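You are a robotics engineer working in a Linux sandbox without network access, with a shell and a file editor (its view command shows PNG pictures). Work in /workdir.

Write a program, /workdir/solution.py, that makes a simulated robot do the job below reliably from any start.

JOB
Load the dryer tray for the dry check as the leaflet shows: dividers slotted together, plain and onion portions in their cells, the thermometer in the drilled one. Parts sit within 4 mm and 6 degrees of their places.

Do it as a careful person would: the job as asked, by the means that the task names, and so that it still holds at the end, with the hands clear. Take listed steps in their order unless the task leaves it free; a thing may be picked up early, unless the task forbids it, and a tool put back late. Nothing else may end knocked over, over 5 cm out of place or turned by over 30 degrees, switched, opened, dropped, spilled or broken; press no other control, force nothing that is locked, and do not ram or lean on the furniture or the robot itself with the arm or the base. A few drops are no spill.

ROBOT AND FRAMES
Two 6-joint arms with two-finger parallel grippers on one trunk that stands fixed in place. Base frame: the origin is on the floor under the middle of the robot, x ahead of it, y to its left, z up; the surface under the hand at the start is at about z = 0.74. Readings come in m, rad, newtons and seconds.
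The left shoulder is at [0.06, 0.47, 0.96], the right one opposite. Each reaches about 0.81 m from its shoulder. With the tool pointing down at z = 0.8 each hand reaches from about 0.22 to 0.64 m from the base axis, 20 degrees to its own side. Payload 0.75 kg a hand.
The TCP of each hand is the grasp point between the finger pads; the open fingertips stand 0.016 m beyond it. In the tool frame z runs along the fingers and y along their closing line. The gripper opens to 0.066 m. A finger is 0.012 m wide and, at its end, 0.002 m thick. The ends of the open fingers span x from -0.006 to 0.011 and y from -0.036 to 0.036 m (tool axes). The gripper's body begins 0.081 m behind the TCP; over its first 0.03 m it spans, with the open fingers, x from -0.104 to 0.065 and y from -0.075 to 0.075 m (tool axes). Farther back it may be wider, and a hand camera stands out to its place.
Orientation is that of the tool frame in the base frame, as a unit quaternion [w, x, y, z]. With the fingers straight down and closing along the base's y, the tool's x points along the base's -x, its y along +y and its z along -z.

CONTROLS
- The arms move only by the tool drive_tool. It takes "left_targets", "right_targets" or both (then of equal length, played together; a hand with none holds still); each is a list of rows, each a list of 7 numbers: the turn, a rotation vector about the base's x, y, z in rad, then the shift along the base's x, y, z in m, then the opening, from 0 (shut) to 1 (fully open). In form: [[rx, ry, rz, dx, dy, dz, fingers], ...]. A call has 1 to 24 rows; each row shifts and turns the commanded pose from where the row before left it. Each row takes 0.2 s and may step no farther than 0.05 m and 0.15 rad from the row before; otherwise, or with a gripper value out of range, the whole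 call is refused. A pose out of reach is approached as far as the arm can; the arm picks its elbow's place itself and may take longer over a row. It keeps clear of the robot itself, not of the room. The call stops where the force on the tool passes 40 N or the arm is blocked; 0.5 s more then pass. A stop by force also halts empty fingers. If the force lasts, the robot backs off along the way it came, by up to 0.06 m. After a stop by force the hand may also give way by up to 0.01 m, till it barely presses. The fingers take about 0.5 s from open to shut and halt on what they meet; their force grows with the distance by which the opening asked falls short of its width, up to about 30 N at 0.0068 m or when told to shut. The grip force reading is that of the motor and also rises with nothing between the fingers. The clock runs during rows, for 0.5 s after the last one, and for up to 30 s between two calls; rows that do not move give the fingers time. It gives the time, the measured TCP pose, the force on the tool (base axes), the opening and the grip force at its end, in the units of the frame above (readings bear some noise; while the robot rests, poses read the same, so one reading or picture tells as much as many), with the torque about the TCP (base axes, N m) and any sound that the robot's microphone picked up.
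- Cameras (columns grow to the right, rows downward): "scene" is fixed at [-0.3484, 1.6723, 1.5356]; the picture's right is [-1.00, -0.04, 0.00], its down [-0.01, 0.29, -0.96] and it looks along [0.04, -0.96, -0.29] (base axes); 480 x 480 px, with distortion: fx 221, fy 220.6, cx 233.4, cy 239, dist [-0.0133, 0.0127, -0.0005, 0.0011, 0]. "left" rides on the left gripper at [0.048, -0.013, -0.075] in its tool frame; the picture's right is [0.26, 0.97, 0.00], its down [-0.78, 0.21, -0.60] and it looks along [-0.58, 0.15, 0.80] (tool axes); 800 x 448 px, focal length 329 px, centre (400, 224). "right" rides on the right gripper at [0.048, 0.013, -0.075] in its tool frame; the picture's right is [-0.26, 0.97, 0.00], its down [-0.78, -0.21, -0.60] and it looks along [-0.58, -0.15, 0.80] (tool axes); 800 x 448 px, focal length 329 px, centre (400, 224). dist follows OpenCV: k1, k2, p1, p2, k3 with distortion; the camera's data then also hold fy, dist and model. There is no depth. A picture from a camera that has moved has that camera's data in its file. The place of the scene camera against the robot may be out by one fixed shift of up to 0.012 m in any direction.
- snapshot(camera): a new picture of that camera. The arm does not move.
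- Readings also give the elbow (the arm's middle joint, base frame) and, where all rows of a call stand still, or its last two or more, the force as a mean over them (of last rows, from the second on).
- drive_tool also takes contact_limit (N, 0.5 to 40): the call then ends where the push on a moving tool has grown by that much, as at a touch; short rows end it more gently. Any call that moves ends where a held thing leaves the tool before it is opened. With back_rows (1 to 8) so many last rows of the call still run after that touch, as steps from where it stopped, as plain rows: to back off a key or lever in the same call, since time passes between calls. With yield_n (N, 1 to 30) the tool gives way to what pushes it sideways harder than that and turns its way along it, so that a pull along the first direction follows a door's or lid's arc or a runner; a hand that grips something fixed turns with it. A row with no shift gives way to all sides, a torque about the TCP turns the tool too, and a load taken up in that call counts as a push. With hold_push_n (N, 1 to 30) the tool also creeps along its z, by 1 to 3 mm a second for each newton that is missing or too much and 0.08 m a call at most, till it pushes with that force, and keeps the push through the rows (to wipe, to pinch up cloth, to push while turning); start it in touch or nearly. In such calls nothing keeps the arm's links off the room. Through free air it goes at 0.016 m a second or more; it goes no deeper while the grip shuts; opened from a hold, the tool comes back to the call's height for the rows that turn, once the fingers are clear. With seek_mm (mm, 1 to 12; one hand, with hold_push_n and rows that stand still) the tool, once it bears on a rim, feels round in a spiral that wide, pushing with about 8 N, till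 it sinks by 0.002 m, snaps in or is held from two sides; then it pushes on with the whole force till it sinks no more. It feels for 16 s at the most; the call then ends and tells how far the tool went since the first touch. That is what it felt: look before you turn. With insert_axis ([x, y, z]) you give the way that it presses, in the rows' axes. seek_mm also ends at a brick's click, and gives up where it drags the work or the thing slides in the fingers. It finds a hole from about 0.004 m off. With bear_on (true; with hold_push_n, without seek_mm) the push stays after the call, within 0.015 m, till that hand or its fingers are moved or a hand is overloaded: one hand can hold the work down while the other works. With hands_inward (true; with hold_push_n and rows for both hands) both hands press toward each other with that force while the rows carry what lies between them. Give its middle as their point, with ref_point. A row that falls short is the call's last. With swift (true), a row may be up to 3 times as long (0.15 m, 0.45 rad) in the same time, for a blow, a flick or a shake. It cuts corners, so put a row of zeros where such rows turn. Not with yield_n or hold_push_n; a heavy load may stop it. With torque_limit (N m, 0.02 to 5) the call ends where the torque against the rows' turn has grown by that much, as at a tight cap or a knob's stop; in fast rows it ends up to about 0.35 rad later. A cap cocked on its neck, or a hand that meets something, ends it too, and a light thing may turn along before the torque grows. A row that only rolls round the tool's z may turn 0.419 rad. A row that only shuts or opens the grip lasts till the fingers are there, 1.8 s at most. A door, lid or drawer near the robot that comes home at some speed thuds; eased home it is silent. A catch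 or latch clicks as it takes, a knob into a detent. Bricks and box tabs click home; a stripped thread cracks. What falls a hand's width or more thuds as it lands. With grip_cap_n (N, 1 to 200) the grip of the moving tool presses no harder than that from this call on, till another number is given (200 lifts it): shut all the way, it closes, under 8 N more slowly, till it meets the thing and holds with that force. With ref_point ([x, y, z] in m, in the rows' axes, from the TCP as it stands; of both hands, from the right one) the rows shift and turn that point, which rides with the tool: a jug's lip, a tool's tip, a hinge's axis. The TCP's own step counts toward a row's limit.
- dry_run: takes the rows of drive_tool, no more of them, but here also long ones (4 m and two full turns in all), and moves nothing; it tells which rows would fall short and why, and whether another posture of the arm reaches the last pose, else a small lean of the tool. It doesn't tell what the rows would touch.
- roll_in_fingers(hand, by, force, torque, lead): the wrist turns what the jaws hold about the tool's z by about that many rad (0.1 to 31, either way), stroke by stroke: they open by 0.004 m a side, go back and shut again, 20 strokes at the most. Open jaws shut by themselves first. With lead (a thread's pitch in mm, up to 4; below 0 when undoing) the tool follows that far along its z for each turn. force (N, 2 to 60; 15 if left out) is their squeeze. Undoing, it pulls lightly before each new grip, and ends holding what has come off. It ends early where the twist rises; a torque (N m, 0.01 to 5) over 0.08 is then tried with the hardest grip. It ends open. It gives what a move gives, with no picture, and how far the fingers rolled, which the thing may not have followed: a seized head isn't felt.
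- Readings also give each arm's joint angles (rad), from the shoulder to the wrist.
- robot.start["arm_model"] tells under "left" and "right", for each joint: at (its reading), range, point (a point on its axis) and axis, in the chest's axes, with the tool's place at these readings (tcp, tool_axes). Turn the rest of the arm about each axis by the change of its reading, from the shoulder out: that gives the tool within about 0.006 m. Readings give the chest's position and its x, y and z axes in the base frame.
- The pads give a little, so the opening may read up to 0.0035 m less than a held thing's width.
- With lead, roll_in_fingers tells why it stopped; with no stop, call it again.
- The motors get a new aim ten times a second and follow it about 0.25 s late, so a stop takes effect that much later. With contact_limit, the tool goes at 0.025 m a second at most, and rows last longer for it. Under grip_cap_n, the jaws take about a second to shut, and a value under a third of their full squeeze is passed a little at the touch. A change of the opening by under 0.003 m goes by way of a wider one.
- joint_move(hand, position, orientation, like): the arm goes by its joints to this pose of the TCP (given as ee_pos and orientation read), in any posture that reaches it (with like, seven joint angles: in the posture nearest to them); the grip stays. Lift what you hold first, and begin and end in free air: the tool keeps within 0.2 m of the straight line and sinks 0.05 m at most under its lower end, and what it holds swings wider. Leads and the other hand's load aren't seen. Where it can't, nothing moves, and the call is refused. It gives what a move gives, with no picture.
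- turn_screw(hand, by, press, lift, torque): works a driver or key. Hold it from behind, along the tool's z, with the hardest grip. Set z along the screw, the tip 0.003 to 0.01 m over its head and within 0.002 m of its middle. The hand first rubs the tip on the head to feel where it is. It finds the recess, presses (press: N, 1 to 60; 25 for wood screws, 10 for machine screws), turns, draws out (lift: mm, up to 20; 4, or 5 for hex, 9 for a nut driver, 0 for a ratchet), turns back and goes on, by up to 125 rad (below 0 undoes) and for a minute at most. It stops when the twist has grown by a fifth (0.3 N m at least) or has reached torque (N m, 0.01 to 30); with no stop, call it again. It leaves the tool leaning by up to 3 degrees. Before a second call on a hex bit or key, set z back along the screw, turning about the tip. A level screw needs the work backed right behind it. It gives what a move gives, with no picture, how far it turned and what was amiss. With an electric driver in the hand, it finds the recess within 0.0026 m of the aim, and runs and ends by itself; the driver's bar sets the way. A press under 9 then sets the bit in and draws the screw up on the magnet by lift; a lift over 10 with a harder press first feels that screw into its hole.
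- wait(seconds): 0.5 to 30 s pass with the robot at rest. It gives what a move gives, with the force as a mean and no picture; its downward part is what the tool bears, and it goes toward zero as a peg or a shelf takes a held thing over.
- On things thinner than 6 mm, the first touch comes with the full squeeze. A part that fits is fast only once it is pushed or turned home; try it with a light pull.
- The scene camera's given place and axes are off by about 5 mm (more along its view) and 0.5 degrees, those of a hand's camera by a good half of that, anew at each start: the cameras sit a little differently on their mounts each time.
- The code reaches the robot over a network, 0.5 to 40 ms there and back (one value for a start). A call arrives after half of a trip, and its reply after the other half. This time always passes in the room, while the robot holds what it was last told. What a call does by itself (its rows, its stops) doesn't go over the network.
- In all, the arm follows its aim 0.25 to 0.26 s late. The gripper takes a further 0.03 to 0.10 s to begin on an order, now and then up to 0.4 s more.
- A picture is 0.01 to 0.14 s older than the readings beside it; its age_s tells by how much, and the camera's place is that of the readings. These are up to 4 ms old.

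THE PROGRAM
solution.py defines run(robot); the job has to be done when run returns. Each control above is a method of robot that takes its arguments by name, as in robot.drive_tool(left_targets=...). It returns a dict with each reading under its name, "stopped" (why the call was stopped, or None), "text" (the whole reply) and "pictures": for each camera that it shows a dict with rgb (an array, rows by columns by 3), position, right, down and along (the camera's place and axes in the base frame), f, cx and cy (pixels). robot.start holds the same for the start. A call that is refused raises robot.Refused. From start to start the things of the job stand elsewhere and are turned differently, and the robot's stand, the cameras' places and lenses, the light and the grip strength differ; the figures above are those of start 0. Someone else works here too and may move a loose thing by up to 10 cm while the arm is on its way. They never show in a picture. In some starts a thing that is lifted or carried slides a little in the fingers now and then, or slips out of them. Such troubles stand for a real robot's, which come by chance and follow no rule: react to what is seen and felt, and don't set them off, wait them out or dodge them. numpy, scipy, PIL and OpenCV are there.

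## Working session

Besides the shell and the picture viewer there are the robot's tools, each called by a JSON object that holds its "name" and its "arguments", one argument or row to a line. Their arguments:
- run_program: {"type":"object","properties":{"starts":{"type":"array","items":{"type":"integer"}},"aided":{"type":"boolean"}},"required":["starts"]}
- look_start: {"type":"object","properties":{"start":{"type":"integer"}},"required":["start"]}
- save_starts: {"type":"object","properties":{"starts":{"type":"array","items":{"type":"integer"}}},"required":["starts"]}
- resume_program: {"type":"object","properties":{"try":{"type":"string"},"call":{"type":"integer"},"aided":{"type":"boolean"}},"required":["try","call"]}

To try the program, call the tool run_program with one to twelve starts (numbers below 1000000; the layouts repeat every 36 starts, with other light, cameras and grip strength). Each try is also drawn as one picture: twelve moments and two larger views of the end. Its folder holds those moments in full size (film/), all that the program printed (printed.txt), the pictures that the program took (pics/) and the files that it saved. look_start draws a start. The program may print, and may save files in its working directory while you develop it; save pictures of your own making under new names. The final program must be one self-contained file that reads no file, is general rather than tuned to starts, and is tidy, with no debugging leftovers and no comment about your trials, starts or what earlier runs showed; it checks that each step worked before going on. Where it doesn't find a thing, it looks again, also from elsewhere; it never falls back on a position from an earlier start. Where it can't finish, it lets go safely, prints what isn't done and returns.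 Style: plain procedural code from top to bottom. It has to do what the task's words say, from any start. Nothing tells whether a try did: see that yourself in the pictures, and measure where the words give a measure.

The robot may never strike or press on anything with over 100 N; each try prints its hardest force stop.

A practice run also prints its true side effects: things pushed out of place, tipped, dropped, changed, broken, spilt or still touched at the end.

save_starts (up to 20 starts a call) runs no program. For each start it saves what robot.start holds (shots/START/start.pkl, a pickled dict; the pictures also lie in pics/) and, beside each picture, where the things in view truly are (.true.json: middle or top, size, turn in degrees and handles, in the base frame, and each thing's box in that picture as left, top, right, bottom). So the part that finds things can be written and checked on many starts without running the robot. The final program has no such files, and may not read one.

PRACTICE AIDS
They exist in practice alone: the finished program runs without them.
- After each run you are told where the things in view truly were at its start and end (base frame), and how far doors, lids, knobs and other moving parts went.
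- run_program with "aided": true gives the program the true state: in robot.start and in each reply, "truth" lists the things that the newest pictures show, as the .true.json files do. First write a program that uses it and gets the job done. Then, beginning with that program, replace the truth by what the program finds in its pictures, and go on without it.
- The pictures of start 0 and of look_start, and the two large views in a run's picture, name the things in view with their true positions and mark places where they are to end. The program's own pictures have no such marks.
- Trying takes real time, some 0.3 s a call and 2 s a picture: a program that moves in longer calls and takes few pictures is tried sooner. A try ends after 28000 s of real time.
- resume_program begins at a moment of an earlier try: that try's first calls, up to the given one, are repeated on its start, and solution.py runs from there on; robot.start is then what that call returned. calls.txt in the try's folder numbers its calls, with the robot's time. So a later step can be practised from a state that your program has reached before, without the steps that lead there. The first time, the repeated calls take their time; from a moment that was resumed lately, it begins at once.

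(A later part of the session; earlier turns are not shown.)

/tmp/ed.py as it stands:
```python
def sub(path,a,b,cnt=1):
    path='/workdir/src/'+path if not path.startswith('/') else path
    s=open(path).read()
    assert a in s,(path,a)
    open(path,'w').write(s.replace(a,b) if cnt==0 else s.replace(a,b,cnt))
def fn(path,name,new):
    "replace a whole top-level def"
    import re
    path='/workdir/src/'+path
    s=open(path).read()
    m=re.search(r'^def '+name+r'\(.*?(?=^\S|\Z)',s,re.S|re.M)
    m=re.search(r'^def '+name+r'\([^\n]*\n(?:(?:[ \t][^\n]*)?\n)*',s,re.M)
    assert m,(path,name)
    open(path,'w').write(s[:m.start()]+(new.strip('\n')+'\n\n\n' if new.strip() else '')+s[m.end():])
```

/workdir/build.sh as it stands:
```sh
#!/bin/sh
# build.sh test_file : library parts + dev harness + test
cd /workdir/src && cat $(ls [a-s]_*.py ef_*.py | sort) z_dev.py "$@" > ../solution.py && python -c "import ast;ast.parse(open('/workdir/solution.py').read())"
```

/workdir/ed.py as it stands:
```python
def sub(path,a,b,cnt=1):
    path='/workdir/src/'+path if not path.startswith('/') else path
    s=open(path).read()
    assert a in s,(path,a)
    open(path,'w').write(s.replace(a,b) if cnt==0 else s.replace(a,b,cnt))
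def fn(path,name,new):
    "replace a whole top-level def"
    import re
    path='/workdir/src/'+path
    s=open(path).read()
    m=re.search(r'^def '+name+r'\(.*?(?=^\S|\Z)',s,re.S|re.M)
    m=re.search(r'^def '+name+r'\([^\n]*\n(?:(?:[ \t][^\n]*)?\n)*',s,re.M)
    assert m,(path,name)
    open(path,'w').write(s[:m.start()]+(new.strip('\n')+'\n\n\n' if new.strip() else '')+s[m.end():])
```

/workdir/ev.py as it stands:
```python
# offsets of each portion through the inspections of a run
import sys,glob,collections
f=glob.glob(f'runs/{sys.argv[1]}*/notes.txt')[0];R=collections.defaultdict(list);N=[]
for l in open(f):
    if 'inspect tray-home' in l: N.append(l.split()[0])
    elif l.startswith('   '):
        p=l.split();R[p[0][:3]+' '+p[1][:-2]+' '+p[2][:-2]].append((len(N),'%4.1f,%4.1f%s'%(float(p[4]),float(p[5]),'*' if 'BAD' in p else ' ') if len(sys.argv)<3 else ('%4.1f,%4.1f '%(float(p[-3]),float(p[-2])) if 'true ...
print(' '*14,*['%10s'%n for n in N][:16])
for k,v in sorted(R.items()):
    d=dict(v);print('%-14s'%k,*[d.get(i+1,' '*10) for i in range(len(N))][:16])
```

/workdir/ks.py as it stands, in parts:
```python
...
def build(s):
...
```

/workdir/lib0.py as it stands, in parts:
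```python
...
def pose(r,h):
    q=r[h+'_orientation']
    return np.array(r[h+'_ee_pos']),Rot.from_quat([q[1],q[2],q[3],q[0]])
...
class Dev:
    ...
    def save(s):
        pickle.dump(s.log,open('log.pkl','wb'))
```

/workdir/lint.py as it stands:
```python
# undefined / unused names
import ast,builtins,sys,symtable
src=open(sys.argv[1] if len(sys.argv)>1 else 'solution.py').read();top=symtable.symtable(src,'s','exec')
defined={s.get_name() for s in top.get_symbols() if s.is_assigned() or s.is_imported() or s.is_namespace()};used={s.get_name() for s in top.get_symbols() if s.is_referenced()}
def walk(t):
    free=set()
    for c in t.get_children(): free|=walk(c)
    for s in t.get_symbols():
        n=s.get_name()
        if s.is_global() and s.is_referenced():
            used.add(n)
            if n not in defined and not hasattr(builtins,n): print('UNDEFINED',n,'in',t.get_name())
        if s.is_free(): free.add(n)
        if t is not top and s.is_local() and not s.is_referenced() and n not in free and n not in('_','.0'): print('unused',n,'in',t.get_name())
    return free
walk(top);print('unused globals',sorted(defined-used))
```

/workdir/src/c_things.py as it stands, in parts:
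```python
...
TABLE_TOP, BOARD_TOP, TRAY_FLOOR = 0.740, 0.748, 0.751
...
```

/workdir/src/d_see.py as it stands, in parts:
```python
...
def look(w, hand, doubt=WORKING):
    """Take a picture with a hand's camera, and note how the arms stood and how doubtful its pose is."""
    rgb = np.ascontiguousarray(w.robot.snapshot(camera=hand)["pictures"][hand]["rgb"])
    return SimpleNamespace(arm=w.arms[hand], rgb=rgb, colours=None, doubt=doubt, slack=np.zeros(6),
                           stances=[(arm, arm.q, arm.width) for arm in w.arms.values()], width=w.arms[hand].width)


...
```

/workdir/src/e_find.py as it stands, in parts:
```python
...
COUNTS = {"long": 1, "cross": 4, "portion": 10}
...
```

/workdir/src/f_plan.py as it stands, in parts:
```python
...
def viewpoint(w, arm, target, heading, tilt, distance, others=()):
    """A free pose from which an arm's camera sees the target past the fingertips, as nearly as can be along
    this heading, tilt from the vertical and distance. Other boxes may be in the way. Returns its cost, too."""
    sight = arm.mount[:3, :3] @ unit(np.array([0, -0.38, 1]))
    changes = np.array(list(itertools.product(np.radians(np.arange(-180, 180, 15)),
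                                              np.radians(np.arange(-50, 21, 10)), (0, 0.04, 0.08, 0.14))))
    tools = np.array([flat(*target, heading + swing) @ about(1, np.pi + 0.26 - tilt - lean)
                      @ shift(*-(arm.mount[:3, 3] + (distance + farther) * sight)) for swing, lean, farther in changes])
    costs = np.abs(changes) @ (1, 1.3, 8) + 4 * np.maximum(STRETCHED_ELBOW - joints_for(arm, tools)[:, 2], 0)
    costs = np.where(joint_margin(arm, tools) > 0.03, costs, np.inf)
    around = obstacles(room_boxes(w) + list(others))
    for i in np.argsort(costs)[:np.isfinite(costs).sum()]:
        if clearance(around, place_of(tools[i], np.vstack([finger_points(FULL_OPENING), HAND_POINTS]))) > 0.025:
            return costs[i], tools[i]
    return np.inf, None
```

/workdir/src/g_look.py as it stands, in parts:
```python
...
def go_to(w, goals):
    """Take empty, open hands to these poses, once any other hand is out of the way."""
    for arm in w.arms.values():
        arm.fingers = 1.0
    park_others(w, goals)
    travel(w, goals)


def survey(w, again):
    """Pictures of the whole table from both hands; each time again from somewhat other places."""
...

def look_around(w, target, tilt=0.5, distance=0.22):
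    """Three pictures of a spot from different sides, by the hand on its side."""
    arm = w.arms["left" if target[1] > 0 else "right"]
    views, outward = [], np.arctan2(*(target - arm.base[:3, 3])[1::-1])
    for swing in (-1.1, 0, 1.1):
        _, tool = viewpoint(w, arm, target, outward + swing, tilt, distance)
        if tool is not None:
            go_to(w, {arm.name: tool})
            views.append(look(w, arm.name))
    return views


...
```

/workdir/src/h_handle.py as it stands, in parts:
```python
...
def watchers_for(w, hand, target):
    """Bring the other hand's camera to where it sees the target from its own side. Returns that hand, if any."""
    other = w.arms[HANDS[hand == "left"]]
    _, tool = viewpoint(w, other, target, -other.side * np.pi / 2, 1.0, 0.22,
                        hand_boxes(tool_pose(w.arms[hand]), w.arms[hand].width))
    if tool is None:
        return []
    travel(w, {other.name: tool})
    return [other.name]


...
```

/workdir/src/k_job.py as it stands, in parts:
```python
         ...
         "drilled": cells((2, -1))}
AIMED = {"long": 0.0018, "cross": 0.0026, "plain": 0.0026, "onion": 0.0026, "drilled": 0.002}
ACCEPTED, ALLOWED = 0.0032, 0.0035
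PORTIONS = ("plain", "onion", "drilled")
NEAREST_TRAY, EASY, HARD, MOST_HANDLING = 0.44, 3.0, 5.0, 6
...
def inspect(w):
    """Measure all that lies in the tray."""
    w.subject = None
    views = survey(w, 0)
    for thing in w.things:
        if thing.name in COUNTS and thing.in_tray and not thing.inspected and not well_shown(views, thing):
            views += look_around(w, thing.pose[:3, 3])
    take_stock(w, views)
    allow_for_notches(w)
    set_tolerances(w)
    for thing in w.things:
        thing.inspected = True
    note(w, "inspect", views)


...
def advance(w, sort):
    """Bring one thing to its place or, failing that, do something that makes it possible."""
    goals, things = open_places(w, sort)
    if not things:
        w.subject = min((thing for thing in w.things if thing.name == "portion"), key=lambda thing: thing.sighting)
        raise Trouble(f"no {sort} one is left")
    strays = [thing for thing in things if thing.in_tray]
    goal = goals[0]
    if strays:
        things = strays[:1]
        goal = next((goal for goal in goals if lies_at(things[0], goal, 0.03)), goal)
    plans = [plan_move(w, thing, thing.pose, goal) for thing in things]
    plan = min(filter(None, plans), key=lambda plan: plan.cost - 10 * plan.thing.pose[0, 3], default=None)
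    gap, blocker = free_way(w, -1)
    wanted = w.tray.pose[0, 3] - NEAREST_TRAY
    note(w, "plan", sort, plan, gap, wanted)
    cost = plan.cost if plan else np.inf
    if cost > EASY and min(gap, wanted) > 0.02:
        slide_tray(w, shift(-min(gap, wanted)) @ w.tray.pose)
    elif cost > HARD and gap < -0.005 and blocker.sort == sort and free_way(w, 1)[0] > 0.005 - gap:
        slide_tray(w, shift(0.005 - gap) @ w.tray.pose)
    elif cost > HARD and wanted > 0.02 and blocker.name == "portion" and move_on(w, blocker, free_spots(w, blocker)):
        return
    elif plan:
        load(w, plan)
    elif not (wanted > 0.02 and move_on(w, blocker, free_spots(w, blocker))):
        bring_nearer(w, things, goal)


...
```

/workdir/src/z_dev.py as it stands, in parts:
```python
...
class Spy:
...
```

View /workdir/runs/045_start107/film.png

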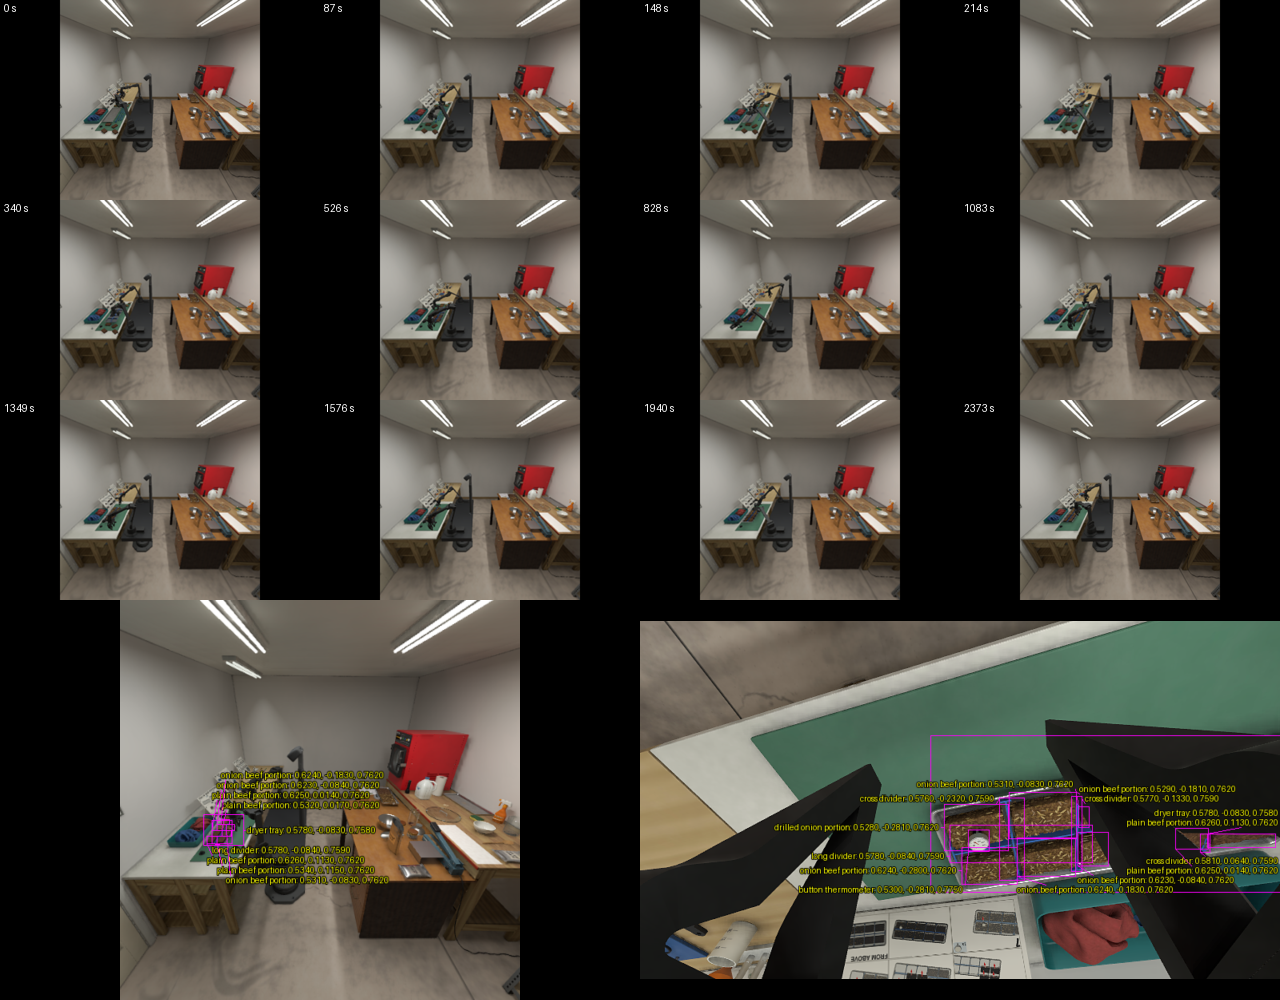

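```bash
cd /workdir && python ev.py 047; python ev.py 047 t; grep -E "inspect|slid to|TROUBLE|== plan" runs/047_start105/notes.txt | cut -c1-150 | head -80
```

```text
                      536        602        725        790        840        887        973       1035       1119       1183       1265       1312       1358       1403       1472       1534
cro -147 0     -1.3,-0.1  -1.4,-0.1  -1.2,-0.4  -0.4, 0.2  -0.5, 0.4  -0.4, 0.3  -0.1, 0.5  -0.6, 0.3  -0.2, 0.3  -0.7, 0.2  -0.3, 0.4  -0.3, 0.4  -0.1, 0.4  -0.1, 0.4  -0.1, 0.5  -0.1, 0.4 
cro -49 0      -1.3, 1.1  -1.4, 0.9  -1.4, 0.9  -0.5, 1.1  -0.7, 1.0  -0.5, 1.0  -0.5, 1.0  -0.7, 1.0  -0.7, 1.0  -0.8, 1.0  -0.8, 1.0  -0.8, 1.0  -0.8, 1.0  -0.8, 1.0  -0.8, 1.0  -0.8, 1.0 
cro 147 0      -2.2, 2.1  -2.3, 2.1  -2.5, 2.3  -0.5, 1.0  -0.2, 1.0  -0.3, 0.9  -0.6, 1.4  -0.4, 0.8  -0.5, 1.1  -0.3, 0.8  -0.4, 1.1  -0.3, 1.1  -0.1, 1.1  -0.1, 1.2  -0.2, 1.1  -0.1, 1.1 
cro 49 0       -1.3, 0.8  -1.3, 0.9  -1.6, 1.1  -0.6, 1.1  -0.9, 1.1   0.5, 1.1  -0.1, 1.3   0.2, 0.8  -0.2, 1.3   0.2, 1.0  -0.1, 1.4  -0.0, 1.5  -0.0, 1.5   0.1, 1.4  -0.0, 1.4   0.0, 1.3 
dri 196 -46    -0.2, 2.3* -0.5,-1.1  -0.2, 1.2  -0.2, 0.5  -0.3, 0.5  -0.4, 0.5   0.4,-0.3   0.6,-0.6   0.9,-1.5   1.3,-1.5   2.7,-3.0*  0.9,-0.2   1.2,-0.1   1.1,-0.1   0.6,-0.6   2.7,-1.5 
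lon 0 0        -1.7, 1.7  -1.8, 1.6  -1.8, 1.6* -0.1, 1.2  -0.1, 1.1  -0.0, 1.2  -0.0, 1.2  -0.1, 1.0  -0.1, 1.0  -0.1, 1.2  -0.1, 1.2  -0.1, 1.2  -0.1, 1.2  -0.1, 1.2  -0.1, 1.2  -0.1, 1.2 
oni 0 -46      -2.3, 0.5  -2.7, 0.4  -2.7, 0.4  -2.3, 1.7  -3.0, 1.9* -0.1, 1.2   1.4, 1.5  -0.0, 1.2   1.2, 1.7  -0.3, 1.9   1.1, 2.3   2.7, 2.3*  1.4, 0.6   1.9, 0.7   2.1, 0.7   3.1, 0.5 
oni 0 46       -2.9,-0.5* -0.2,-0.6  -0.2,-0.6  -0.4, 0.3  -0.8, 0.3  -0.9, 0.3  -0.9, 0.3  -0.7, 0.5  -0.7, 0.5  -0.8, 0.7  -0.8, 0.7  -0.8, 0.7  -0.8, 0.7  -0.8, 0.7  -0.8, 0.7  -0.8, 0.7 
oni 196 46     -2.0, 0.7  -2.2, 0.7  -2.4, 1.7  -2.2, 1.8  -2.4, 1.8  -2.3, 1.8  -2.6, 2.3  -2.5, 1.7  -2.6, 2.6*  0.3,-0.6   0.2,-0.5   0.4,-0.5   0.4,-0.6   0.5,-0.5   0.4,-0.5   0.5,-0.4 
oni 98 -46     -1.4, 1.9  -1.5, 1.9  -1.5, 3.0  -1.6, 3.5*  0.6,-1.4   0.6,-1.3   0.3,-1.2   0.5,-1.5   0.2,-0.7   0.6,-0.7   0.6,-0.5   0.3,-0.4   0.5,-0.3   0.4,-0.4   0.5,-0.4   0.8,-0.4 
oni 98 46      -2.1, 0.9  -2.4, 0.9  -2.5, 1.5  -2.3, 1.7  -2.5, 1.5  -2.3, 1.7  -2.9, 2.5*  1.2, 0.2   1.0, 0.9   1.6, 0.7   1.2, 0.9   1.2, 0.9   1.6, 0.8   1.5, 1.0   1.5, 1.0   1.7, 1.0 
pla -196 -46   -0.5, 2.4  -0.7, 2.5  -0.3, 2.7  -0.6, 3.1  -0.6, 3.2  -0.5, 3.1  -0.3, 3.4  -0.7, 2.8  -0.3, 3.3  -0.6, 3.0  -0.3, 3.4  -0.3, 3.4   0.0, 3.5*  0.1,-0.2   0.2,-0.2   0.1,-0.1 
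pla -196 46    -0.5,-1.0  -0.6,-1.0  -0.7,-0.9  -0.8,-1.3  -0.9,-1.2  -0.8,-1.3  -0.9,-0.9  -1.1,-1.2  -1.1,-1.0  -1.1,-1.5  -1.0,-1.1  -1.0,-1.0  -0.8,-1.0  -0.8,-1.0  -0.7,-1.0  -0.7,-1.0 
pla -98 -46    -1.1, 0.1  -1.3, 0.1  -1.1, 0.5  -1.1, 1.3  -1.2, 1.4  -1.1, 1.4  -0.7, 1.6  -1.2, 1.2  -1.0, 1.5  -1.3, 2.0  -0.9, 2.5  -1.0, 2.5  -0.7, 2.5  -0.6, 2.6  -0.6, 2.5  -0.7, 2.6 
pla -98 46      0.0,-1.0   0.0,-1.0   0.5,-0.5   0.1,-0.5   0.1,-0.5   0.2,-0.4   0.4,-0.3  -0.1,-0.4  -0.2,-0.3  -0.4,-0.3  -0.1,-0.3  -0.1,-0.3   0.5,-0.1   0.1,-0.1   0.2,-0.2  -0.5,-0.2 
                      536        602        725        790        840        887        973       1035       1119       1183       1265       1312       1358       1403       1472       1534
cro -147 0     -1.4, 1.6  -1.4, 0.6  -1.4, 1.0  -0.4,-1.0  -0.4,-1.0  -0.4,-1.0  -0.4,-1.0  -0.4,-1.0  -0.4,-1.0  -1.4, 0.0  -0.4,-1.0  -0.4,-1.0  -0.4,-1.0  -0.4,-1.0  -0.4,-1.0  -0.4,-1.0 
cro -49 0      -1.8, 1.9  -1.8, 1.9  -1.8, 1.0  -0.8, 0.0  -0.8, 0.0  -0.8, 0.0  -0.8, 0.0  -0.8, 1.0  -0.8, 1.0  -0.8, 1.0   0.2, 0.0  -0.8, 0.0  -0.8, 0.0  -0.8, 0.0  -0.8, 0.0  -0.8, 0.0 
cro 147 0      -2.6, 1.5  -2.6, 1.5  -2.6, 2.0  -0.6, 1.0  -0.6, 1.0  -0.6, 1.0  -0.6, 1.0  -0.6, 2.0  -0.6, 2.0  -0.6, 2.0   0.4, 2.0   0.4, 2.0   0.4, 2.0   0.4, 2.0   0.4, 2.0   0.4, 2.0 
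cro 49 0       -1.2, 0.2  -1.2, 0.2  -1.2, 1.0  -1.2, 1.0  -1.2, 1.0  -0.2, 1.0  -0.2, 1.0   0.8, 1.0   0.8, 1.0  -0.2, 2.0   0.8, 1.0   0.8, 1.0   0.8, 1.0   0.8, 1.0   0.8, 1.0   0.8, 1.0 
dri 196 -46    -0.6, 0.4  -1.6,-2.6  -0.8,-0.2  -0.8, 0.8  -0.8, 0.8  -0.8, 0.8   0.2,-0.2   0.2, 0.8   1.2,-1.2   0.2,-0.2   3.2,-2.2   1.2, 0.8   1.2, 0.8   1.2, 0.8   1.2,-0.2   3.2,-1.2 
lon 0 0        -2.0, 1.0  -2.0, 1.0  -2.0, 1.0  -1.0, 0.0  -1.0, 0.0   0.0, 0.0   0.0, 0.0   0.0, 1.0   0.0, 0.0   0.0, 1.0   0.0, 0.0   0.0, 0.0   0.0, 0.0   0.0, 0.0   0.0, 0.0   0.0, 0.0 
oni 0 -46      -2.8, 0.8  -2.8, 0.8  -3.0, 0.8  -2.0, 1.8  -2.0, 1.8  -0.0, 0.8  -0.0, 0.8   1.0, 1.8   1.0, 1.8  -0.0, 2.8   1.0, 1.8   1.0, 1.8  -1.0,-0.2  -1.0,-0.2  -1.0,-0.2  -1.0,-0.2 
oni 0 46       -2.2,-0.8   0.8,-0.8   0.0, 0.2  -1.0, 0.2  -1.0, 0.2  -1.0, 0.2   0.0, 0.2   0.0, 0.2   0.0, 0.2  -1.0, 1.2   0.0, 0.2   0.0, 0.2   0.0, 0.2   0.0, 0.2   0.0, 0.2   0.0, 0.2 
oni 196 46     -2.0,-1.2  -2.0,-1.2  -2.8, 0.2  -2.8, 2.2  -2.8, 2.2  -2.8, 2.2  -2.8, 2.2  -2.8, 3.2  -2.8, 3.2  -0.8, 1.2   0.2, 0.2   0.2, 0.2   0.2, 0.2   0.2, 0.2   0.2, 0.2   0.2, 0.2 
oni 98 -46     -2.2, 1.1  -2.2, 1.1  -2.4, 2.8  -1.4, 3.8   0.6,-1.2   0.6,-1.2   0.6,-1.2   0.6,-0.2   0.6,-0.2   0.6,-0.2   1.6,-0.2   1.6,-0.2   1.6,-0.2   1.6,-0.2   1.6,-0.2   1.6,-0.2 
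oni 98 46      -1.6, 0.5  -1.6,-0.5  -2.4, 1.2  -3.4, 1.2  -3.4, 1.2  -3.4, 1.2  -2.4, 2.2   0.6, 1.2   0.6, 1.2   0.6, 1.2   1.6, 1.2   1.6, 1.2   1.6, 1.2   1.6, 1.2   1.6, 1.2   1.6, 1.2 
pla -196 -46   -1.0, 4.2  -1.0, 4.2  -1.2, 3.8  -1.2, 1.8  -1.2, 1.8  -1.2, 1.8  -0.2, 1.8  -0.2, 1.8  -0.2, 1.8  -0.2, 2.8  -0.2, 1.8  -0.2, 1.8  -0.2, 1.8   0.8,-2.2   0.8,-2.2   0.8,-2.2 
pla -196 46    -0.4, 0.6  -0.4, 0.6  -1.2, 0.2  -1.2,-2.8  -1.2,-2.8  -1.2,-2.8  -1.2,-2.8  -1.2,-2.8  -1.2,-2.8  -1.2,-1.8  -1.2,-2.8  -1.2,-2.8  -1.2,-2.8  -1.2,-2.8  -1.2,-2.8  -1.2,-2.8 
pla -98 -46    -1.4, 1.5  -1.4, 1.5  -1.6, 1.8  -0.6, 0.8  -0.6, 0.8  -0.6, 0.8  -0.6, 0.8  -0.6, 0.8  -0.6, 0.8  -0.6, 2.8  -0.6, 1.8  -0.6, 1.8  -0.6, 1.8  -0.6, 1.8  -0.6, 1.8  -0.6, 1.8 
pla -98 46      1.2,-0.1   1.2,-0.1   0.4, 0.2  -0.6,-0.8  -0.6,-0.8  -0.6,-0.8   0.4,-0.8   0.4,-0.8   0.4,-0.8  -0.6, 0.2   0.4,-0.8   0.4,-0.8   0.4,-0.8   0.4,-0.8   0.4,-0.8   0.4,-0.8 
536 inspect tray-home -133.3 1.1 0.0 0.0 0.0 0.5 0.89
536 == plan onion right lean15 off8 yaw90 cost 1.0 from 489.3 -21.7 762.1 gap inf wanted 0.003
555 slid to portion -0.9 0.3 0.0 -0.0 -0.0 0.0 seen 0.92/0.90 n57 | true 1 46 4 y-0 t0 est-true -1.0 -0.1 -0.5 y0.0
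555 == plan drilled right lean5 off0 yaw90 cost 0.0 from 400.8 -222.1 762.1 gap inf wanted 0.003
572 slid to portion 0.0 0.1 0.0 -0.0 -0.0 -0.0 seen 0.81/0.63 n76 | true 195 -49 4 y179 t0 est-true 1.8 3.0 -0.5 y1.0
602 inspect tray-home -133.3 1.0 0.1 0.0 0.0 0.5 0.89
621 slid to tray -1.5 0.2 0.0 -0.0 0.0 0.1 seen 0.75/0.86 n122 | true 577 -30 758 y-90 t0 est-true -2.4 4.0 0.9 y0.3
645 slid to tray 0.8 -0.4 0.0 -0.0 0.0 -0.1 seen 0.73/0.88 n123 | true 579 -31 758 y-90 t0 est-true -2.0 4.1 0.9 y-0.0
725 inspect tray-home 0.6 -0.8 0.1 -0.0 0.0 -0.3 0.61
725 == plan long left lean-10 off190 yaw89 right lean0 off-215 yaw89 cost 9.4 from 578.5 -25.2 759.0 gap inf wanted 0.137
745 slid to tray 0.7 1.3 -0.0 -0.0 0.0 0.4 seen 0.86/0.95 n153 | true 443 -30 758 y-90 t0 est-true -2.3 4.3 1.0 y0.3
745 == plan long left lean0 off110 yaw-89 right lean0 off-190 yaw90 cost 5.0 from 442.3 -24.0 759.0 gap inf wanted 0.001
760 slid to long 1.8 -1.1 -0.0 0.0 0.0 0.1 seen 0.71/0.56 n265 | true -1 0 1 y0 t0 est-true 1.2 0.7 -0.5 y0.0
790 inspect tray-home -134.9 0.4 0.1 0.0 0.0 0.2 0.89
790 == plan onion right lean10 off0 yaw90 cost 0.4 from 398.7 -122.9 762.3 gap inf wanted 0.001
810 slid to portion -1.2 -0.5 0.0 -0.0 -0.0 0.0 seen 0.88/0.64 n60 | true 99 -48 4 y0 t0 est-true 0.1 0.1 -0.5 y0.0
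840 inspect tray-home -134.7 0.4 0.2 -0.0 0.0 0.3 0.89
840 == plan onion right lean5 off0 yaw90 cost 0.0 from 396.6 -23.1 762.4 gap inf wanted 0.002
857 slid to portion 1.0 0.5 0.0 0.0 -0.0 0.0 seen 0.90/0.78 n58 | true -0 -46 4 y-1 t0 est-true -0.3 0.4 -0.5 y1.0
887 inspect tray-home -134.8 0.4 0.2 0.0 0.0 0.3 0.89
909 slid to tray -0.6 -0.1 0.0 -0.0 0.0 0.1 seen 0.72/0.91 n140 | true 578 -30 758 y-90 t0 est-true -2.7 4.2 0.9 y0.4
973 inspect tray-home -1.0 0.3 0.1 -0.0 0.0 0.2 0.59
973 == plan onion right lean-25 off-26 yaw-86 cost 12.1 from 625.1 -121.1 762.2 gap inf wanted 0.135
989 slid to tray 0.8 1.1 0.0 -0.0 0.0 0.1 seen 0.85/0.89 n151 | true 443 -29 758 y-90 t0 est-true -2.4 4.0 1.0 y0.6
989 == plan onion right lean5 off0 yaw90 cost 0.0 from 490.8 -120.0 762.2 gap inf wanted 0.001
1005 slid to portion 0.6 -0.7 0.0 -0.0 -0.0 0.0 seen 0.82/0.55 n60 | true 99 48 4 y0 t0 est-true 0.2 -0.8 -0.5 y0.0
1035 inspect tray-home -135.1 0.7 0.1 -0.0 0.0 0.4 0.89
1054 slid to tray -0.4 -0.3 0.0 -0.0 0.0 0.4 seen 0.74/0.86 n123 | true 578 -30 758 y-90 t0 est-true -2.3 3.9 0.9 y0.6
1119 inspect tray-home -0.7 -0.1 0.1 -0.0 0.0 0.3 0.59
1119 == plan onion right lean30 off-8 yaw90 cost 3.6 from 626.5 -220.1 762.1 gap inf wanted 0.136
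1138 slid to tray -0.5 0.7 -0.0 -0.0 -0.0 -0.1 seen 0.81/0.84 n42 | true 441 -30 758 y-90 t0 est-true -2.5 4.3 1.0 y0.4
1138 == plan onion right lean5 off0 yaw-89 cost 0.0 from 489.2 -219.6 762.1 gap inf wanted -0.001
1153 slid to portion -0.4 0.4 0.0 0.0 -0.0 -0.0 seen 0.95/0.98 n90 | true 196 48 4 y180 t0 est-true 0.4 -1.6 -0.5 y-0.0
1183 inspect tray-home -136.9 0.3 0.1 0.0 0.0 0.2 0.89
1202 slid to tray -0.7 -0.6 0.0 -0.0 0.0 0.3 seen 0.81/0.90 n103 | true 578 -30 758 y-90 t0 est-true -2.7 4.0 0.9 y0.5
1265 inspect tray-home -0.8 -0.3 0.1 -0.0 0.0 0.3 0.60
1265 == plan drilled right lean5 off0 yaw90 cost 0.0 from 527.2 -226.4 762.4 gap inf wanted 0.135
1282 slid to portion -0.3 -0.8 0.0 -0.0 0.0 0.0 seen 0.93/0.93 n76 | true 198 -46 4 y180 t0 est-true -0.4 -1.1 -0.5 y0.0
1312 inspect tray-home -0.8 -0.4 0.2 -0.0 0.0 0.3 0.61
1312 == plan onion right lean35 off0 yaw90 cost 2.0 from 531.0 -29.7 762.7 gap inf wanted 0.135
1328 slid to portion 0.6 -0.7 0.0 -0.0 0.0 -0.0 seen 0.90/0.80 n55 | true -1 -47 4 y0 t0 est-true 1.8 0.8 -0.5 y0.0
1358 inspect tray-home -0.9 -0.1 0.2 -0.0 0.0 0.3 0.59
1358 == plan plain left lean5 off0 yaw-89 cost 0.1 from 530.6 170.2 762.0 gap inf wanted 0.135
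1373 slid to portion -0.1 0.1 0.0 -0.0 -0.0 0.0 seen 0.94/0.96 n75 | true -196 -49 4 y1 t0 est-true -1.0 2.1 -0.5 y-1.0
1403 inspect tray-home -0.9 -0.1 0.2 -0.0 0.0 0.4 0.60
1472 inspect tray-home -0.9 -0.1 0.3 -0.0 0.0 0.3 0.59
1534 inspect tray-home -1.0 -0.0 0.3 -0.0 0.0 0.4 0.60
1596 inspect tray-home -0.9 0.0 0.3 -0.0 0.0 0.3 0.60
1596 == plan drilled right lean5 off0 yaw-89 cost 0.0 from 527.5 -225.5 762.6 gap inf wanted 0.135
1613 slid to portion 0.2 0.0 0.0 -0.0 -0.0 -0.0 seen 0.91/0.96 n72 | true 196 -46 4 y180 t0 est-true 0.7 -0.5 -0.5 y0.0
1643 inspect tray-home -0.9 -0.0 0.3 -0.0 0.0 0.3 0.59
1705 inspect tray-home -1.0 -0.1 0.3 -0.0 0.0 0.4 0.60
1768 inspect tray-home -0.9 -0.1 0.3 -0.0 0.0 0.4 0.59
1768 == plan drilled right lean5 off0 yaw-89 cost 0.0 from 526.6 -224.9 762.7 gap inf wanted 0.135
1782 slid to portion 0.6 -0.6 -0.0 -0.0 -0.0 -0.0 seen 0.95/0.98 n92 | true 198 -45 4 y180 t0 est-true -0.6 -1.1 -0.5 y0.0
1812 inspect tray-home -0.9 -0.0 0.3 -0.0 0.0 0.4 0.60
1875 inspect tray-home -1.0 -0.1 0.3 -0.0 0.0 0.3 0.59
1940 inspect tray-home -1.0 -0.1 0.3 -0.0 0.0 0.3 0.60
```

```bash
cd /workdir && cat > ie.py <<'E'
# inspection error per cell
import glob,sys,collections,numpy as np
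R=collections.defaultdict(list)
for f in sorted(sum([glob.glob(f'runs/{a}*/notes.txt') for a in sys.argv[1:]],[])):
    per=collections.defaultdict(list)
    for l in open(f):
        if 'inspect tray-home' in l: home=abs(float(l.split()[3]))<20
        elif l.startswith('   ') and 'true' in l:
            p=l.split();per[(home,p[0][:3] if p[0][0] in 'cl' else 'por',float(p[1]),float(p[2]))].append((float(p[4])-float(p[-3]),float(p[5])-float(p[-2])))
    for k,v in per.items(): R[k].append(v[-1])
for k,v in sorted(R.items()):
    v=np.array(v);print(k,len(v),'mean',v.mean(0).round(1),'sd',v.std(0).round(1),'max',np.abs(v).max(0).round(1))
E
python ie.py 045 047; ls runs/045_start107/k_*inspect* | head -3; du -sh runs
```

```text
(False, 'cro', -147.6, 0.0) 9 mean [-0.   0.3] sd [0.4 1. ] max [0.7 1.4]
(False, 'cro', -49.2, 0.0) 9 mean [ 0. -0.] sd [0.2 0.6] max [0.4 1.2]
(False, 'cro', 49.2, 0.0) 8 mean [0.2 0. ] sd [0.5 0.6] max [1.  1.1]
(False, 'cro', 147.6, 0.0) 5 mean [ 0.3 -0.2] sd [0.4 0.8] max [1.  1.2]
(False, 'lon', 0.0, 0.0) 13 mean [0.  0.4] sd [0.4 0.3] max [0.8 1.2]
(False, 'por', -196.8, -46.8) 10 mean [-0.1  0. ] sd [0.5 1.3] max [0.7 2.5]
(False, 'por', -196.8, 46.8) 13 mean [0.1 0.3] sd [0.4 1.1] max [0.8 1.9]
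(False, 'por', -98.4, -46.8) 11 mean [-0.3  0. ] sd [0.5 1. ] max [1.  1.9]
(False, 'por', -98.4, 46.8) 12 mean [-0.   0.2] sd [0.6 0.7] max [1.4 1.6]
(False, 'por', 0.0, -46.8) 11 mean [-0.3 -0.1] sd [1.  0.4] max [1.9 0.9]
(False, 'por', 0.0, 46.8) 12 mean [-0.2  0.2] sd [0.8 0.5] max [1.6 0.8]
(False, 'por', 98.4, -46.8) 9 mean [ 0.2 -0.2] sd [0.4 0.5] max [1.  1.2]
(False, 'por', 98.4, 46.8) 10 mean [0.4 0. ] sd [0.5 0.7] max [1.  1.4]
(False, 'por', 196.8, -46.8) 12 mean [ 0.2 -0.3] sd [0.7 1. ] max [1.1 2.1]
(False, 'por', 196.8, 46.8) 10 mean [ 0.4 -0.2] sd [0.5 1.2] max [1.1 2. ]
(True, 'cro', -147.6, 0.0) 11 mean [0.3 0.4] sd [0.5 0.8] max [1.  1.6]
(True, 'cro', -49.2, 0.0) 11 mean [0.2 0.1] sd [0.3 0.6] max [0.8 1. ]
(True, 'cro', 49.2, 0.0) 9 mean [-0.1 -0.3] sd [0.4 0.5] max [0.7 1.1]
(True, 'cro', 147.6, 0.0) 9 mean [-0.2 -0.3] sd [0.2 0.9] max [0.5 1.9]
(True, 'lon', 0.0, 0.0) 13 mean [-0.   0.3] sd [0.3 0.5] max [0.6 1.2]
(True, 'por', -196.8, -46.8) 12 mean [0.1 0.6] sd [0.5 1.3] max [1.1 2.7]
(True, 'por', -196.8, 46.8) 13 mean [0.3 0.4] sd [0.4 1.1] max [0.9 1.9]
(True, 'por', -98.4, -46.8) 11 mean [-0. -0.] sd [1.  0.8] max [1.9 1.3]
(True, 'por', -98.4, 46.8) 12 mean [-0.1  0.1] sd [0.3 0.8] max [0.6 1.6]
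(True, 'por', 0.0, -46.8) 11 mean [-0.1  0.1] sd [1.2 0.3] max [2.5 0.7]
(True, 'por', 0.0, 46.8) 12 mean [-0.   0.1] sd [0.7 0.5] max [1.1 0.8]
(True, 'por', 98.4, -46.8) 10 mean [ 0.2 -0.2] sd [0.6 0.6] max [1.2 1.3]
(True, 'por', 98.4, 46.8) 11 mean [-0.1 -0.1] sd [0.4 0.5] max [1.2 1.1]
(True, 'por', 196.8, -46.8) 12 mean [-0.  -0.2] sd [0.6 1.2] max [1.1 2. ]
(True, 'por', 196.8, 46.8) 13 mean [-0.1 -0.1] sd [0.4 0.9] max [0.8 1.7]
9.2G	runsls: cannot access 'runs/045_start107/k_*inspect*': No such file or directory
```

```bash
cd /workdir && for r in runs/031* runs/032* runs/045*; do echo "$r: $(grep -h Trouble $r/printed.txt | cut -c10-60 | sort | uniq -c | awk '{$1=$1};1' | tr '\n' ';')"; done; ls runs/047_start105/cp_* runs/045_start108/cp_* | wc -l
```

```text
runs/031_start14: 1 the cross is not where it was;
runs/031_start42: 
runs/031_start51: 8 the portion does not go down into its place;1 the portion is not where it was;
runs/031_start54: 1 the hands cannot meet;
runs/031_start55: 
runs/031_start57: 
runs/032_start58: 
runs/032_start59: 
runs/032_start60: 
runs/032_start61: 
runs/032_start62: 
runs/032_start64: 
runs/032_start65: 
runs/032_start66: 1 the portion does not go down into its place;1 the portion is not where it was;
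runs/032_start67: 2 cannot find every portion;11 no plain one is left;1 the cross is not where it was;1 the portion is not in the fingers;1 the portion is not where it was;
runs/032_start68: 
runs/032_start69: 1 the cross is not where it was;1 the long does not go down into its place;
runs/032_start87: 1 a move was stopped: stopped in row 3 (right hand):;11 cannot find every cross;1 no cross one can be brought to its place;1 the cross is not where it was;1 the fingers are held up on their way to the cross;1 the portion does not go down into its place;
runs/045_start100: 
runs/045_start101: 
runs/045_start102: 
runs/045_start103: 1 the fingers are held up on their way to the portion;
runs/045_start104: 1 the portion is not where it was;1 the thermometer is not in the fingers;
runs/045_start105: 
runs/045_start106: 
runs/045_start107: 
runs/045_start108: 1 a move was stopped: stopped in row 1 (left hand): t;1 the cross is not in the fingers;1 the cross is not where it was;2 the cross is not where it was put;4 the fingers are held up on their way to the cross;1 the portion does not go down into its place;
runs/045_start109: 1 the cross is not where it was;
runs/045_start110: 
runs/045_start111: 
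129
```

```bash
cd /workdir && cp -r src src_bak8 && PYTHONPATH=. python - <<'E'
from ed import *
sub('k_job.py','"plain": 0.0026, "onion": 0.0026, "drilled": 0.002}','"plain": 0.002, "onion": 0.002, "drilled": 0.002}')
sub('k_job.py','ACCEPTED, ALLOWED = 0.0032, 0.0035','ACCEPTED, ALLOWED = 0.0031, 0.0034')
sub('k_job.py','''    views = survey(w, 0)
    for thing in w.things:
        if thing.name in COUNTS and thing.in_tray and not''','''    views = survey(w, 0)
    for arm in w.arms.values():
        views += look_at(w, arm, (w.tray.pose[0, 3] - 0.03, 0.03 * arm.side, TRAY_FLOOR + 0.02), 0, 0.4, 0.19)
    for thing in w.things:
        if thing.name in COUNTS and thing.in_tray and not''')
fn('g_look.py','look_around','''def look_at(w, arm, target, heading, tilt, distance):
    """A picture of a spot, in a list that is empty if the arm has no viewpoint for it."""
    tool = viewpoint(w, arm, target, heading, tilt, distance)
    if tool is None:
        return []
    go_to(w, {arm.name: tool})
    return [look(w, arm.name)]


def look_around(w, target, tilt=0.5, distance=0.22):
    """Three pictures of a spot from different sides, by the hand on its side."""
    arm = w.arms["left" if target[1] > 0 else "right"]
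    outward = np.arctan2(*(target - arm.base[:3, 3])[1::-1])
    return [view for swing in (-1.1, 0, 1.1) for view in look_at(w, arm, target, outward + swing, tilt, distance)]
''')
sub('f_plan.py','''Other boxes may be in the way. Returns its cost, too."""''','''Other boxes may be in the way."""''')
sub('f_plan.py','''            return costs[i], tools[i]
    return np.inf, None''','''            return tools[i]
    return None''')
sub('h_handle.py','''    _, tool = viewpoint(w, other, target, -other.side * np.pi / 2, 1.0, 0.22,
                        hand_boxes''','''    tool = viewpoint(w, other, target, -other.side * np.pi / 2, 1.0, 0.22,
                     hand_boxes''')
sub('k_job.py','''    if cost > EASY and min(gap, wanted) > 0.02:''','''    if cost > (HARD if w.returns else EASY) and min(gap, wanted) > 0.02:''')
E
grep -n "viewpoint(" src/[a-s]*.py; ls runs/047_start105/cp_* | sed 's/.*cp_//' | sort -n | tr '\n' ' '; grep -n "1358\|1328" runs/047_start105/calls.txt | head; grep -n -E "^(18[0-9]|19[0-9]|2[0-4][0-9]) " runs/045_start108/notes.txt | cut -c1-170 | head -40
```

```text
src/f_plan.py:254:def viewpoint(w, arm, target, heading, tilt, distance, others=()):
src/g_look.py:48:    tool = viewpoint(w, arm, target, heading, tilt, distance)
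src/h_handle.py:99:    tool = viewpoint(w, other, target, -other.side * np.pi / 2, 1.0, 0.22,
506.pkl 536.pkl 555.pkl 572.pkl 602.pkl 621.pkl 645.pkl 695.pkl 725.pkl 745.pkl 760.pkl 790.pkl 810.pkl 840.pkl 857.pkl 887.pkl 909.pkl 943.pkl 973.pkl 989.pkl 1005.pkl 1035.pkl 1054.pkl 1089.pkl 1119.pkl 1138.pkl 1153.pkl 1183.pkl 1202.pkl 1235.pkl 1265.pkl 1282.pkl 1312.pkl 1328.pkl 1358.pkl 1373.pkl 1403.pkl 1442.pkl 1472.pkl 1504.pkl 1534.pkl 1566.pkl 1596.pkl 1613.pkl 1643.pkl 1675.pkl 1705.pkl 1738.pkl 1768.pkl 1782.pkl 1812.pkl 1845.pkl 1875.pkl 1910.pkl 1940.pkl 882:882 1328.2 s drive_tool
883:883 1328.2 s snapshot
884:884 1328.2 s snapshot
1328:1328 2005.6 s snapshot
1358:1358 2039.1 s snapshot
70:180 lower cross -0.5 -0.3 -3.2 
71:183 lower again cross -0.5 0.5 -2.8 
72:190 aslant cross -0.1 -2.9 -6.9 -4.8 2.8 -0.1  0.92
73:190 level cross -0.2 -2.8 -7.9 0.9 1.9 0.5  0.82
74:190 placed cross 3.5 -3.3 -5.0 0.6 2.3 1.0 seen 0.82/0.94 n207 | true 147 -1 1 y90 t0 est-true 4.3 0.9 -0.7 y0.6
75:190 TROUBLE the cross is not where it was put 
76:190 checkpoint
77:196 aslant cross -2.8 2.4 3.8 -0.5 0.1 -0.7  0.62
78:196 level cross -1.3 3.0 0.1 0.0 -0.0 -0.6  0.57
79:196 found cross  seen 0.57/0.79 n254 | true 147 -1 1 y90 t0 est-true 3.1 -0.2 -0.6 y0.1
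80:196 checkpoint
81:196 == plan cross left lean5 off17 yaw0 cost 10.3 from 412.2 65.0 756.0 gap -0.020 wanted 0.083
82:200 before cross 0.0 -0.9 -0.0 -0.0 -0.0 0.1 seen 0.80/0.95 n192 | true -96 -111 -2 y0 t0 est-true 0.5 0.9 -0.6 y-0.3
83:202 down cross -2.9 1.6 -17.7 
84:202 TROUBLE the fingers are held up on their way to the cross 
85:202 checkpoint
86:211 aslant cross -0.4 1.2 0.6 0.2 -0.2 -0.0  0.83
87:211 level cross -0.4 1.1 0.0 0.0 0.0 -0.1  0.84
88:211 found cross  seen 0.84/0.95 n442 | true -96 -111 -2 y0 t0 est-true -0.6 0.5 -0.6 y-0.4
89:211 checkpoint
90:211 == plan cross left lean5 off17 yaw0 cost 10.9 from 412.1 65.4 756.0 gap -0.020 wanted 0.083
91:214 before cross 0.4 -0.7 -0.0 -0.0 -0.0 0.3 seen 0.77/0.90 n185 | true -96 -111 -2 y0 t0 est-true 0.5 0.9 -0.5 y-0.1
92:216 down cross -4.6 4.1 -6.5 
93:217 down again cross -4.6 1.6 -2.4 
94:218 shut cross -4.3 1.2 -2.3 w 15.7 66.2
95:218 TROUBLE the cross is not in the fingers 
96:218 checkpoint
97:227 aslant cross -2.6 0.9 0.7 0.1 -0.4 0.6  0.79
98:227 level cross -2.5 0.9 -0.0 0.0 0.0 0.6  0.79
99:227 found cross  seen 0.79/0.91 n432 | true -97 -109 -2 y-0 t0 est-true 0.5 -3.3 -0.6 y0.5
100:227 checkpoint
101:227 == plan cross left lean0 off-17 yaw0 cost 9.7 from 410.2 65.7 756.0 gap -0.021 wanted 0.081
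102:230 before cross -2.0 -0.2 -0.0 0.0 0.0 -0.0 seen 0.52/0.88 n201 | true -97 -109 -2 y-0 t0 est-true 1.0 -2.4 -0.5 y0.1
103:233 down cross 0.7 0.8 -17.2 
104:233 TROUBLE the fingers are held up on their way to the cross 
105:233 checkpoint
106:234 TROUBLE a move was stopped: stopped in row 1 (left hand): the force on the tool passed its limit at 40 N (the readings are from after the stop); the commanded pos
107:234 checkpoint
108:244 aslant cross 1.9 -0.2 0.6 0.3 -0.5 0.2  0.86
109:244 level cross 1.9 -0.2 -0.0 0.0 0.0 0.1  0.87
```

```bash
cd /workdir && cat > src/t_job.py <<'E'
RESUME=None
_run=run
def run(robot):
    robot=Spy(robot)
    try: _run(robot)
    except Exception: _tb.print_exc()
    finally: robot.save()
E
cat > res.sh <<'E'
#!/bin/sh
# res.sh run call steps : build a dev solution that resumes
(cat src/t_job.py; echo "RESUME='/workdir/runs/$1/cp_$2.pkl'"; echo "MOST_STEPS=$3") > src/t_res.py; ./build.sh t_res.py; python lint.py | grep UNDEF
E
chmod +x res.sh; ./res.sh 045_start108 196 7
```

```text
(no output)
```

{"name": "resume_program", "arguments": {
  "try": "045_start108",
  "call": 196,
  "aided": true
}}

```text
start 108: the program ran to its end; ended at 619 s after 205 calls; force stops 0; side effects: none; picture: runs/048_start108/film.png
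truly, at the start (base frame, m): dryer tray middle [0.579, -0.03, 0.758], turned -90.0 degrees; long divider middle [0.431, -0.03, 0.756], turned -90.0 degrees; cross divider middle [0.348, 0.085, 0.756], turned -90.0 degrees; cross divider middle [0.348, -0.145, 0.756], turned -90.0 degrees; cross divider middle [0.388, 0.085, 0.756], turned -90.0 degrees; cross divider middle [0.388, -0.145, 0.756], turned -90.0 degrees; plain beef portion middle [0.431, 0.34, 0.759], turned 91.0 degrees; plain beef portion middle [0.417, 0.454, 0.756], turned 38.0 degrees; plain beef portion middle [0.539, 0.327, 0.759], turned -87.0 degrees; plain beef portion middle [0.582, 0.453, 0.756], turned -125.0 degrees; onion beef portion middle [0.386, -0.345, 0.759], turned 3.0 degrees; onion beef portion middle [0.351, -0.501, 0.756], turned -161.0 degrees; onion beef portion middle [0.506, -0.345, 0.759], turned -5.0 degrees; onion beef portion middle [0.508, -0.525, 0.751], turned -159.0 degrees; onion beef portion middle [0.626, -0.345, 0.759], turned 3.0 degrees; drilled onion portion middle [0.643, -0.489, 0.758], turned -15.0 degrees
truly, at the end (base frame, m): dryer tray middle [0.578, -0.033, 0.758], turned -90.0 degrees; long divider middle [0.579, -0.032, 0.759], turned -90.0 degrees; cross divider middle [0.578, 0.017, 0.759], turned 2.0 degrees; cross divider middle [0.58, -0.173, 0.767], turned 1.0 degrees; cross divider middle [0.577, 0.115, 0.759], turned 1.0 degrees; cross divider middle [0.579, -0.081, 0.759], turned -180.0 degrees; plain beef portion middle [0.431, 0.34, 0.759], turned 91.0 degrees; plain beef portion middle [0.417, 0.454, 0.756], turned 38.0 degrees; plain beef portion middle [0.539, 0.327, 0.759], turned -87.0 degrees; plain beef portion middle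 [0.582, 0.453, 0.756], turned -125.0 degrees; onion beef portion middle [0.386, -0.345, 0.759], turned 3.0 degrees; onion beef portion middle [0.351, -0.501, 0.756], turned -161.0 degrees; onion beef portion middle [0.506, -0.345, 0.759], turned -5.0 degrees; onion beef portion middle [0.508, -0.525, 0.751], turned -159.0 degrees; onion beef portion middle [0.626, -0.345, 0.759], turned 3.0 degrees; drilled onion portion middle [0.643, -0.489, 0.758], turned -15.0 degrees
Trouble: no cross one is left
Not done: 1 cross divider(s) not in place; 4 plain portion(s) not in place; 5 onion portion(s) not in place; 1 drilled portion(s) not in place; the tray not back in its place; the thermometer not seen standing in its hole.
calls 401 pictures 84 real s 326 cpu 28
```

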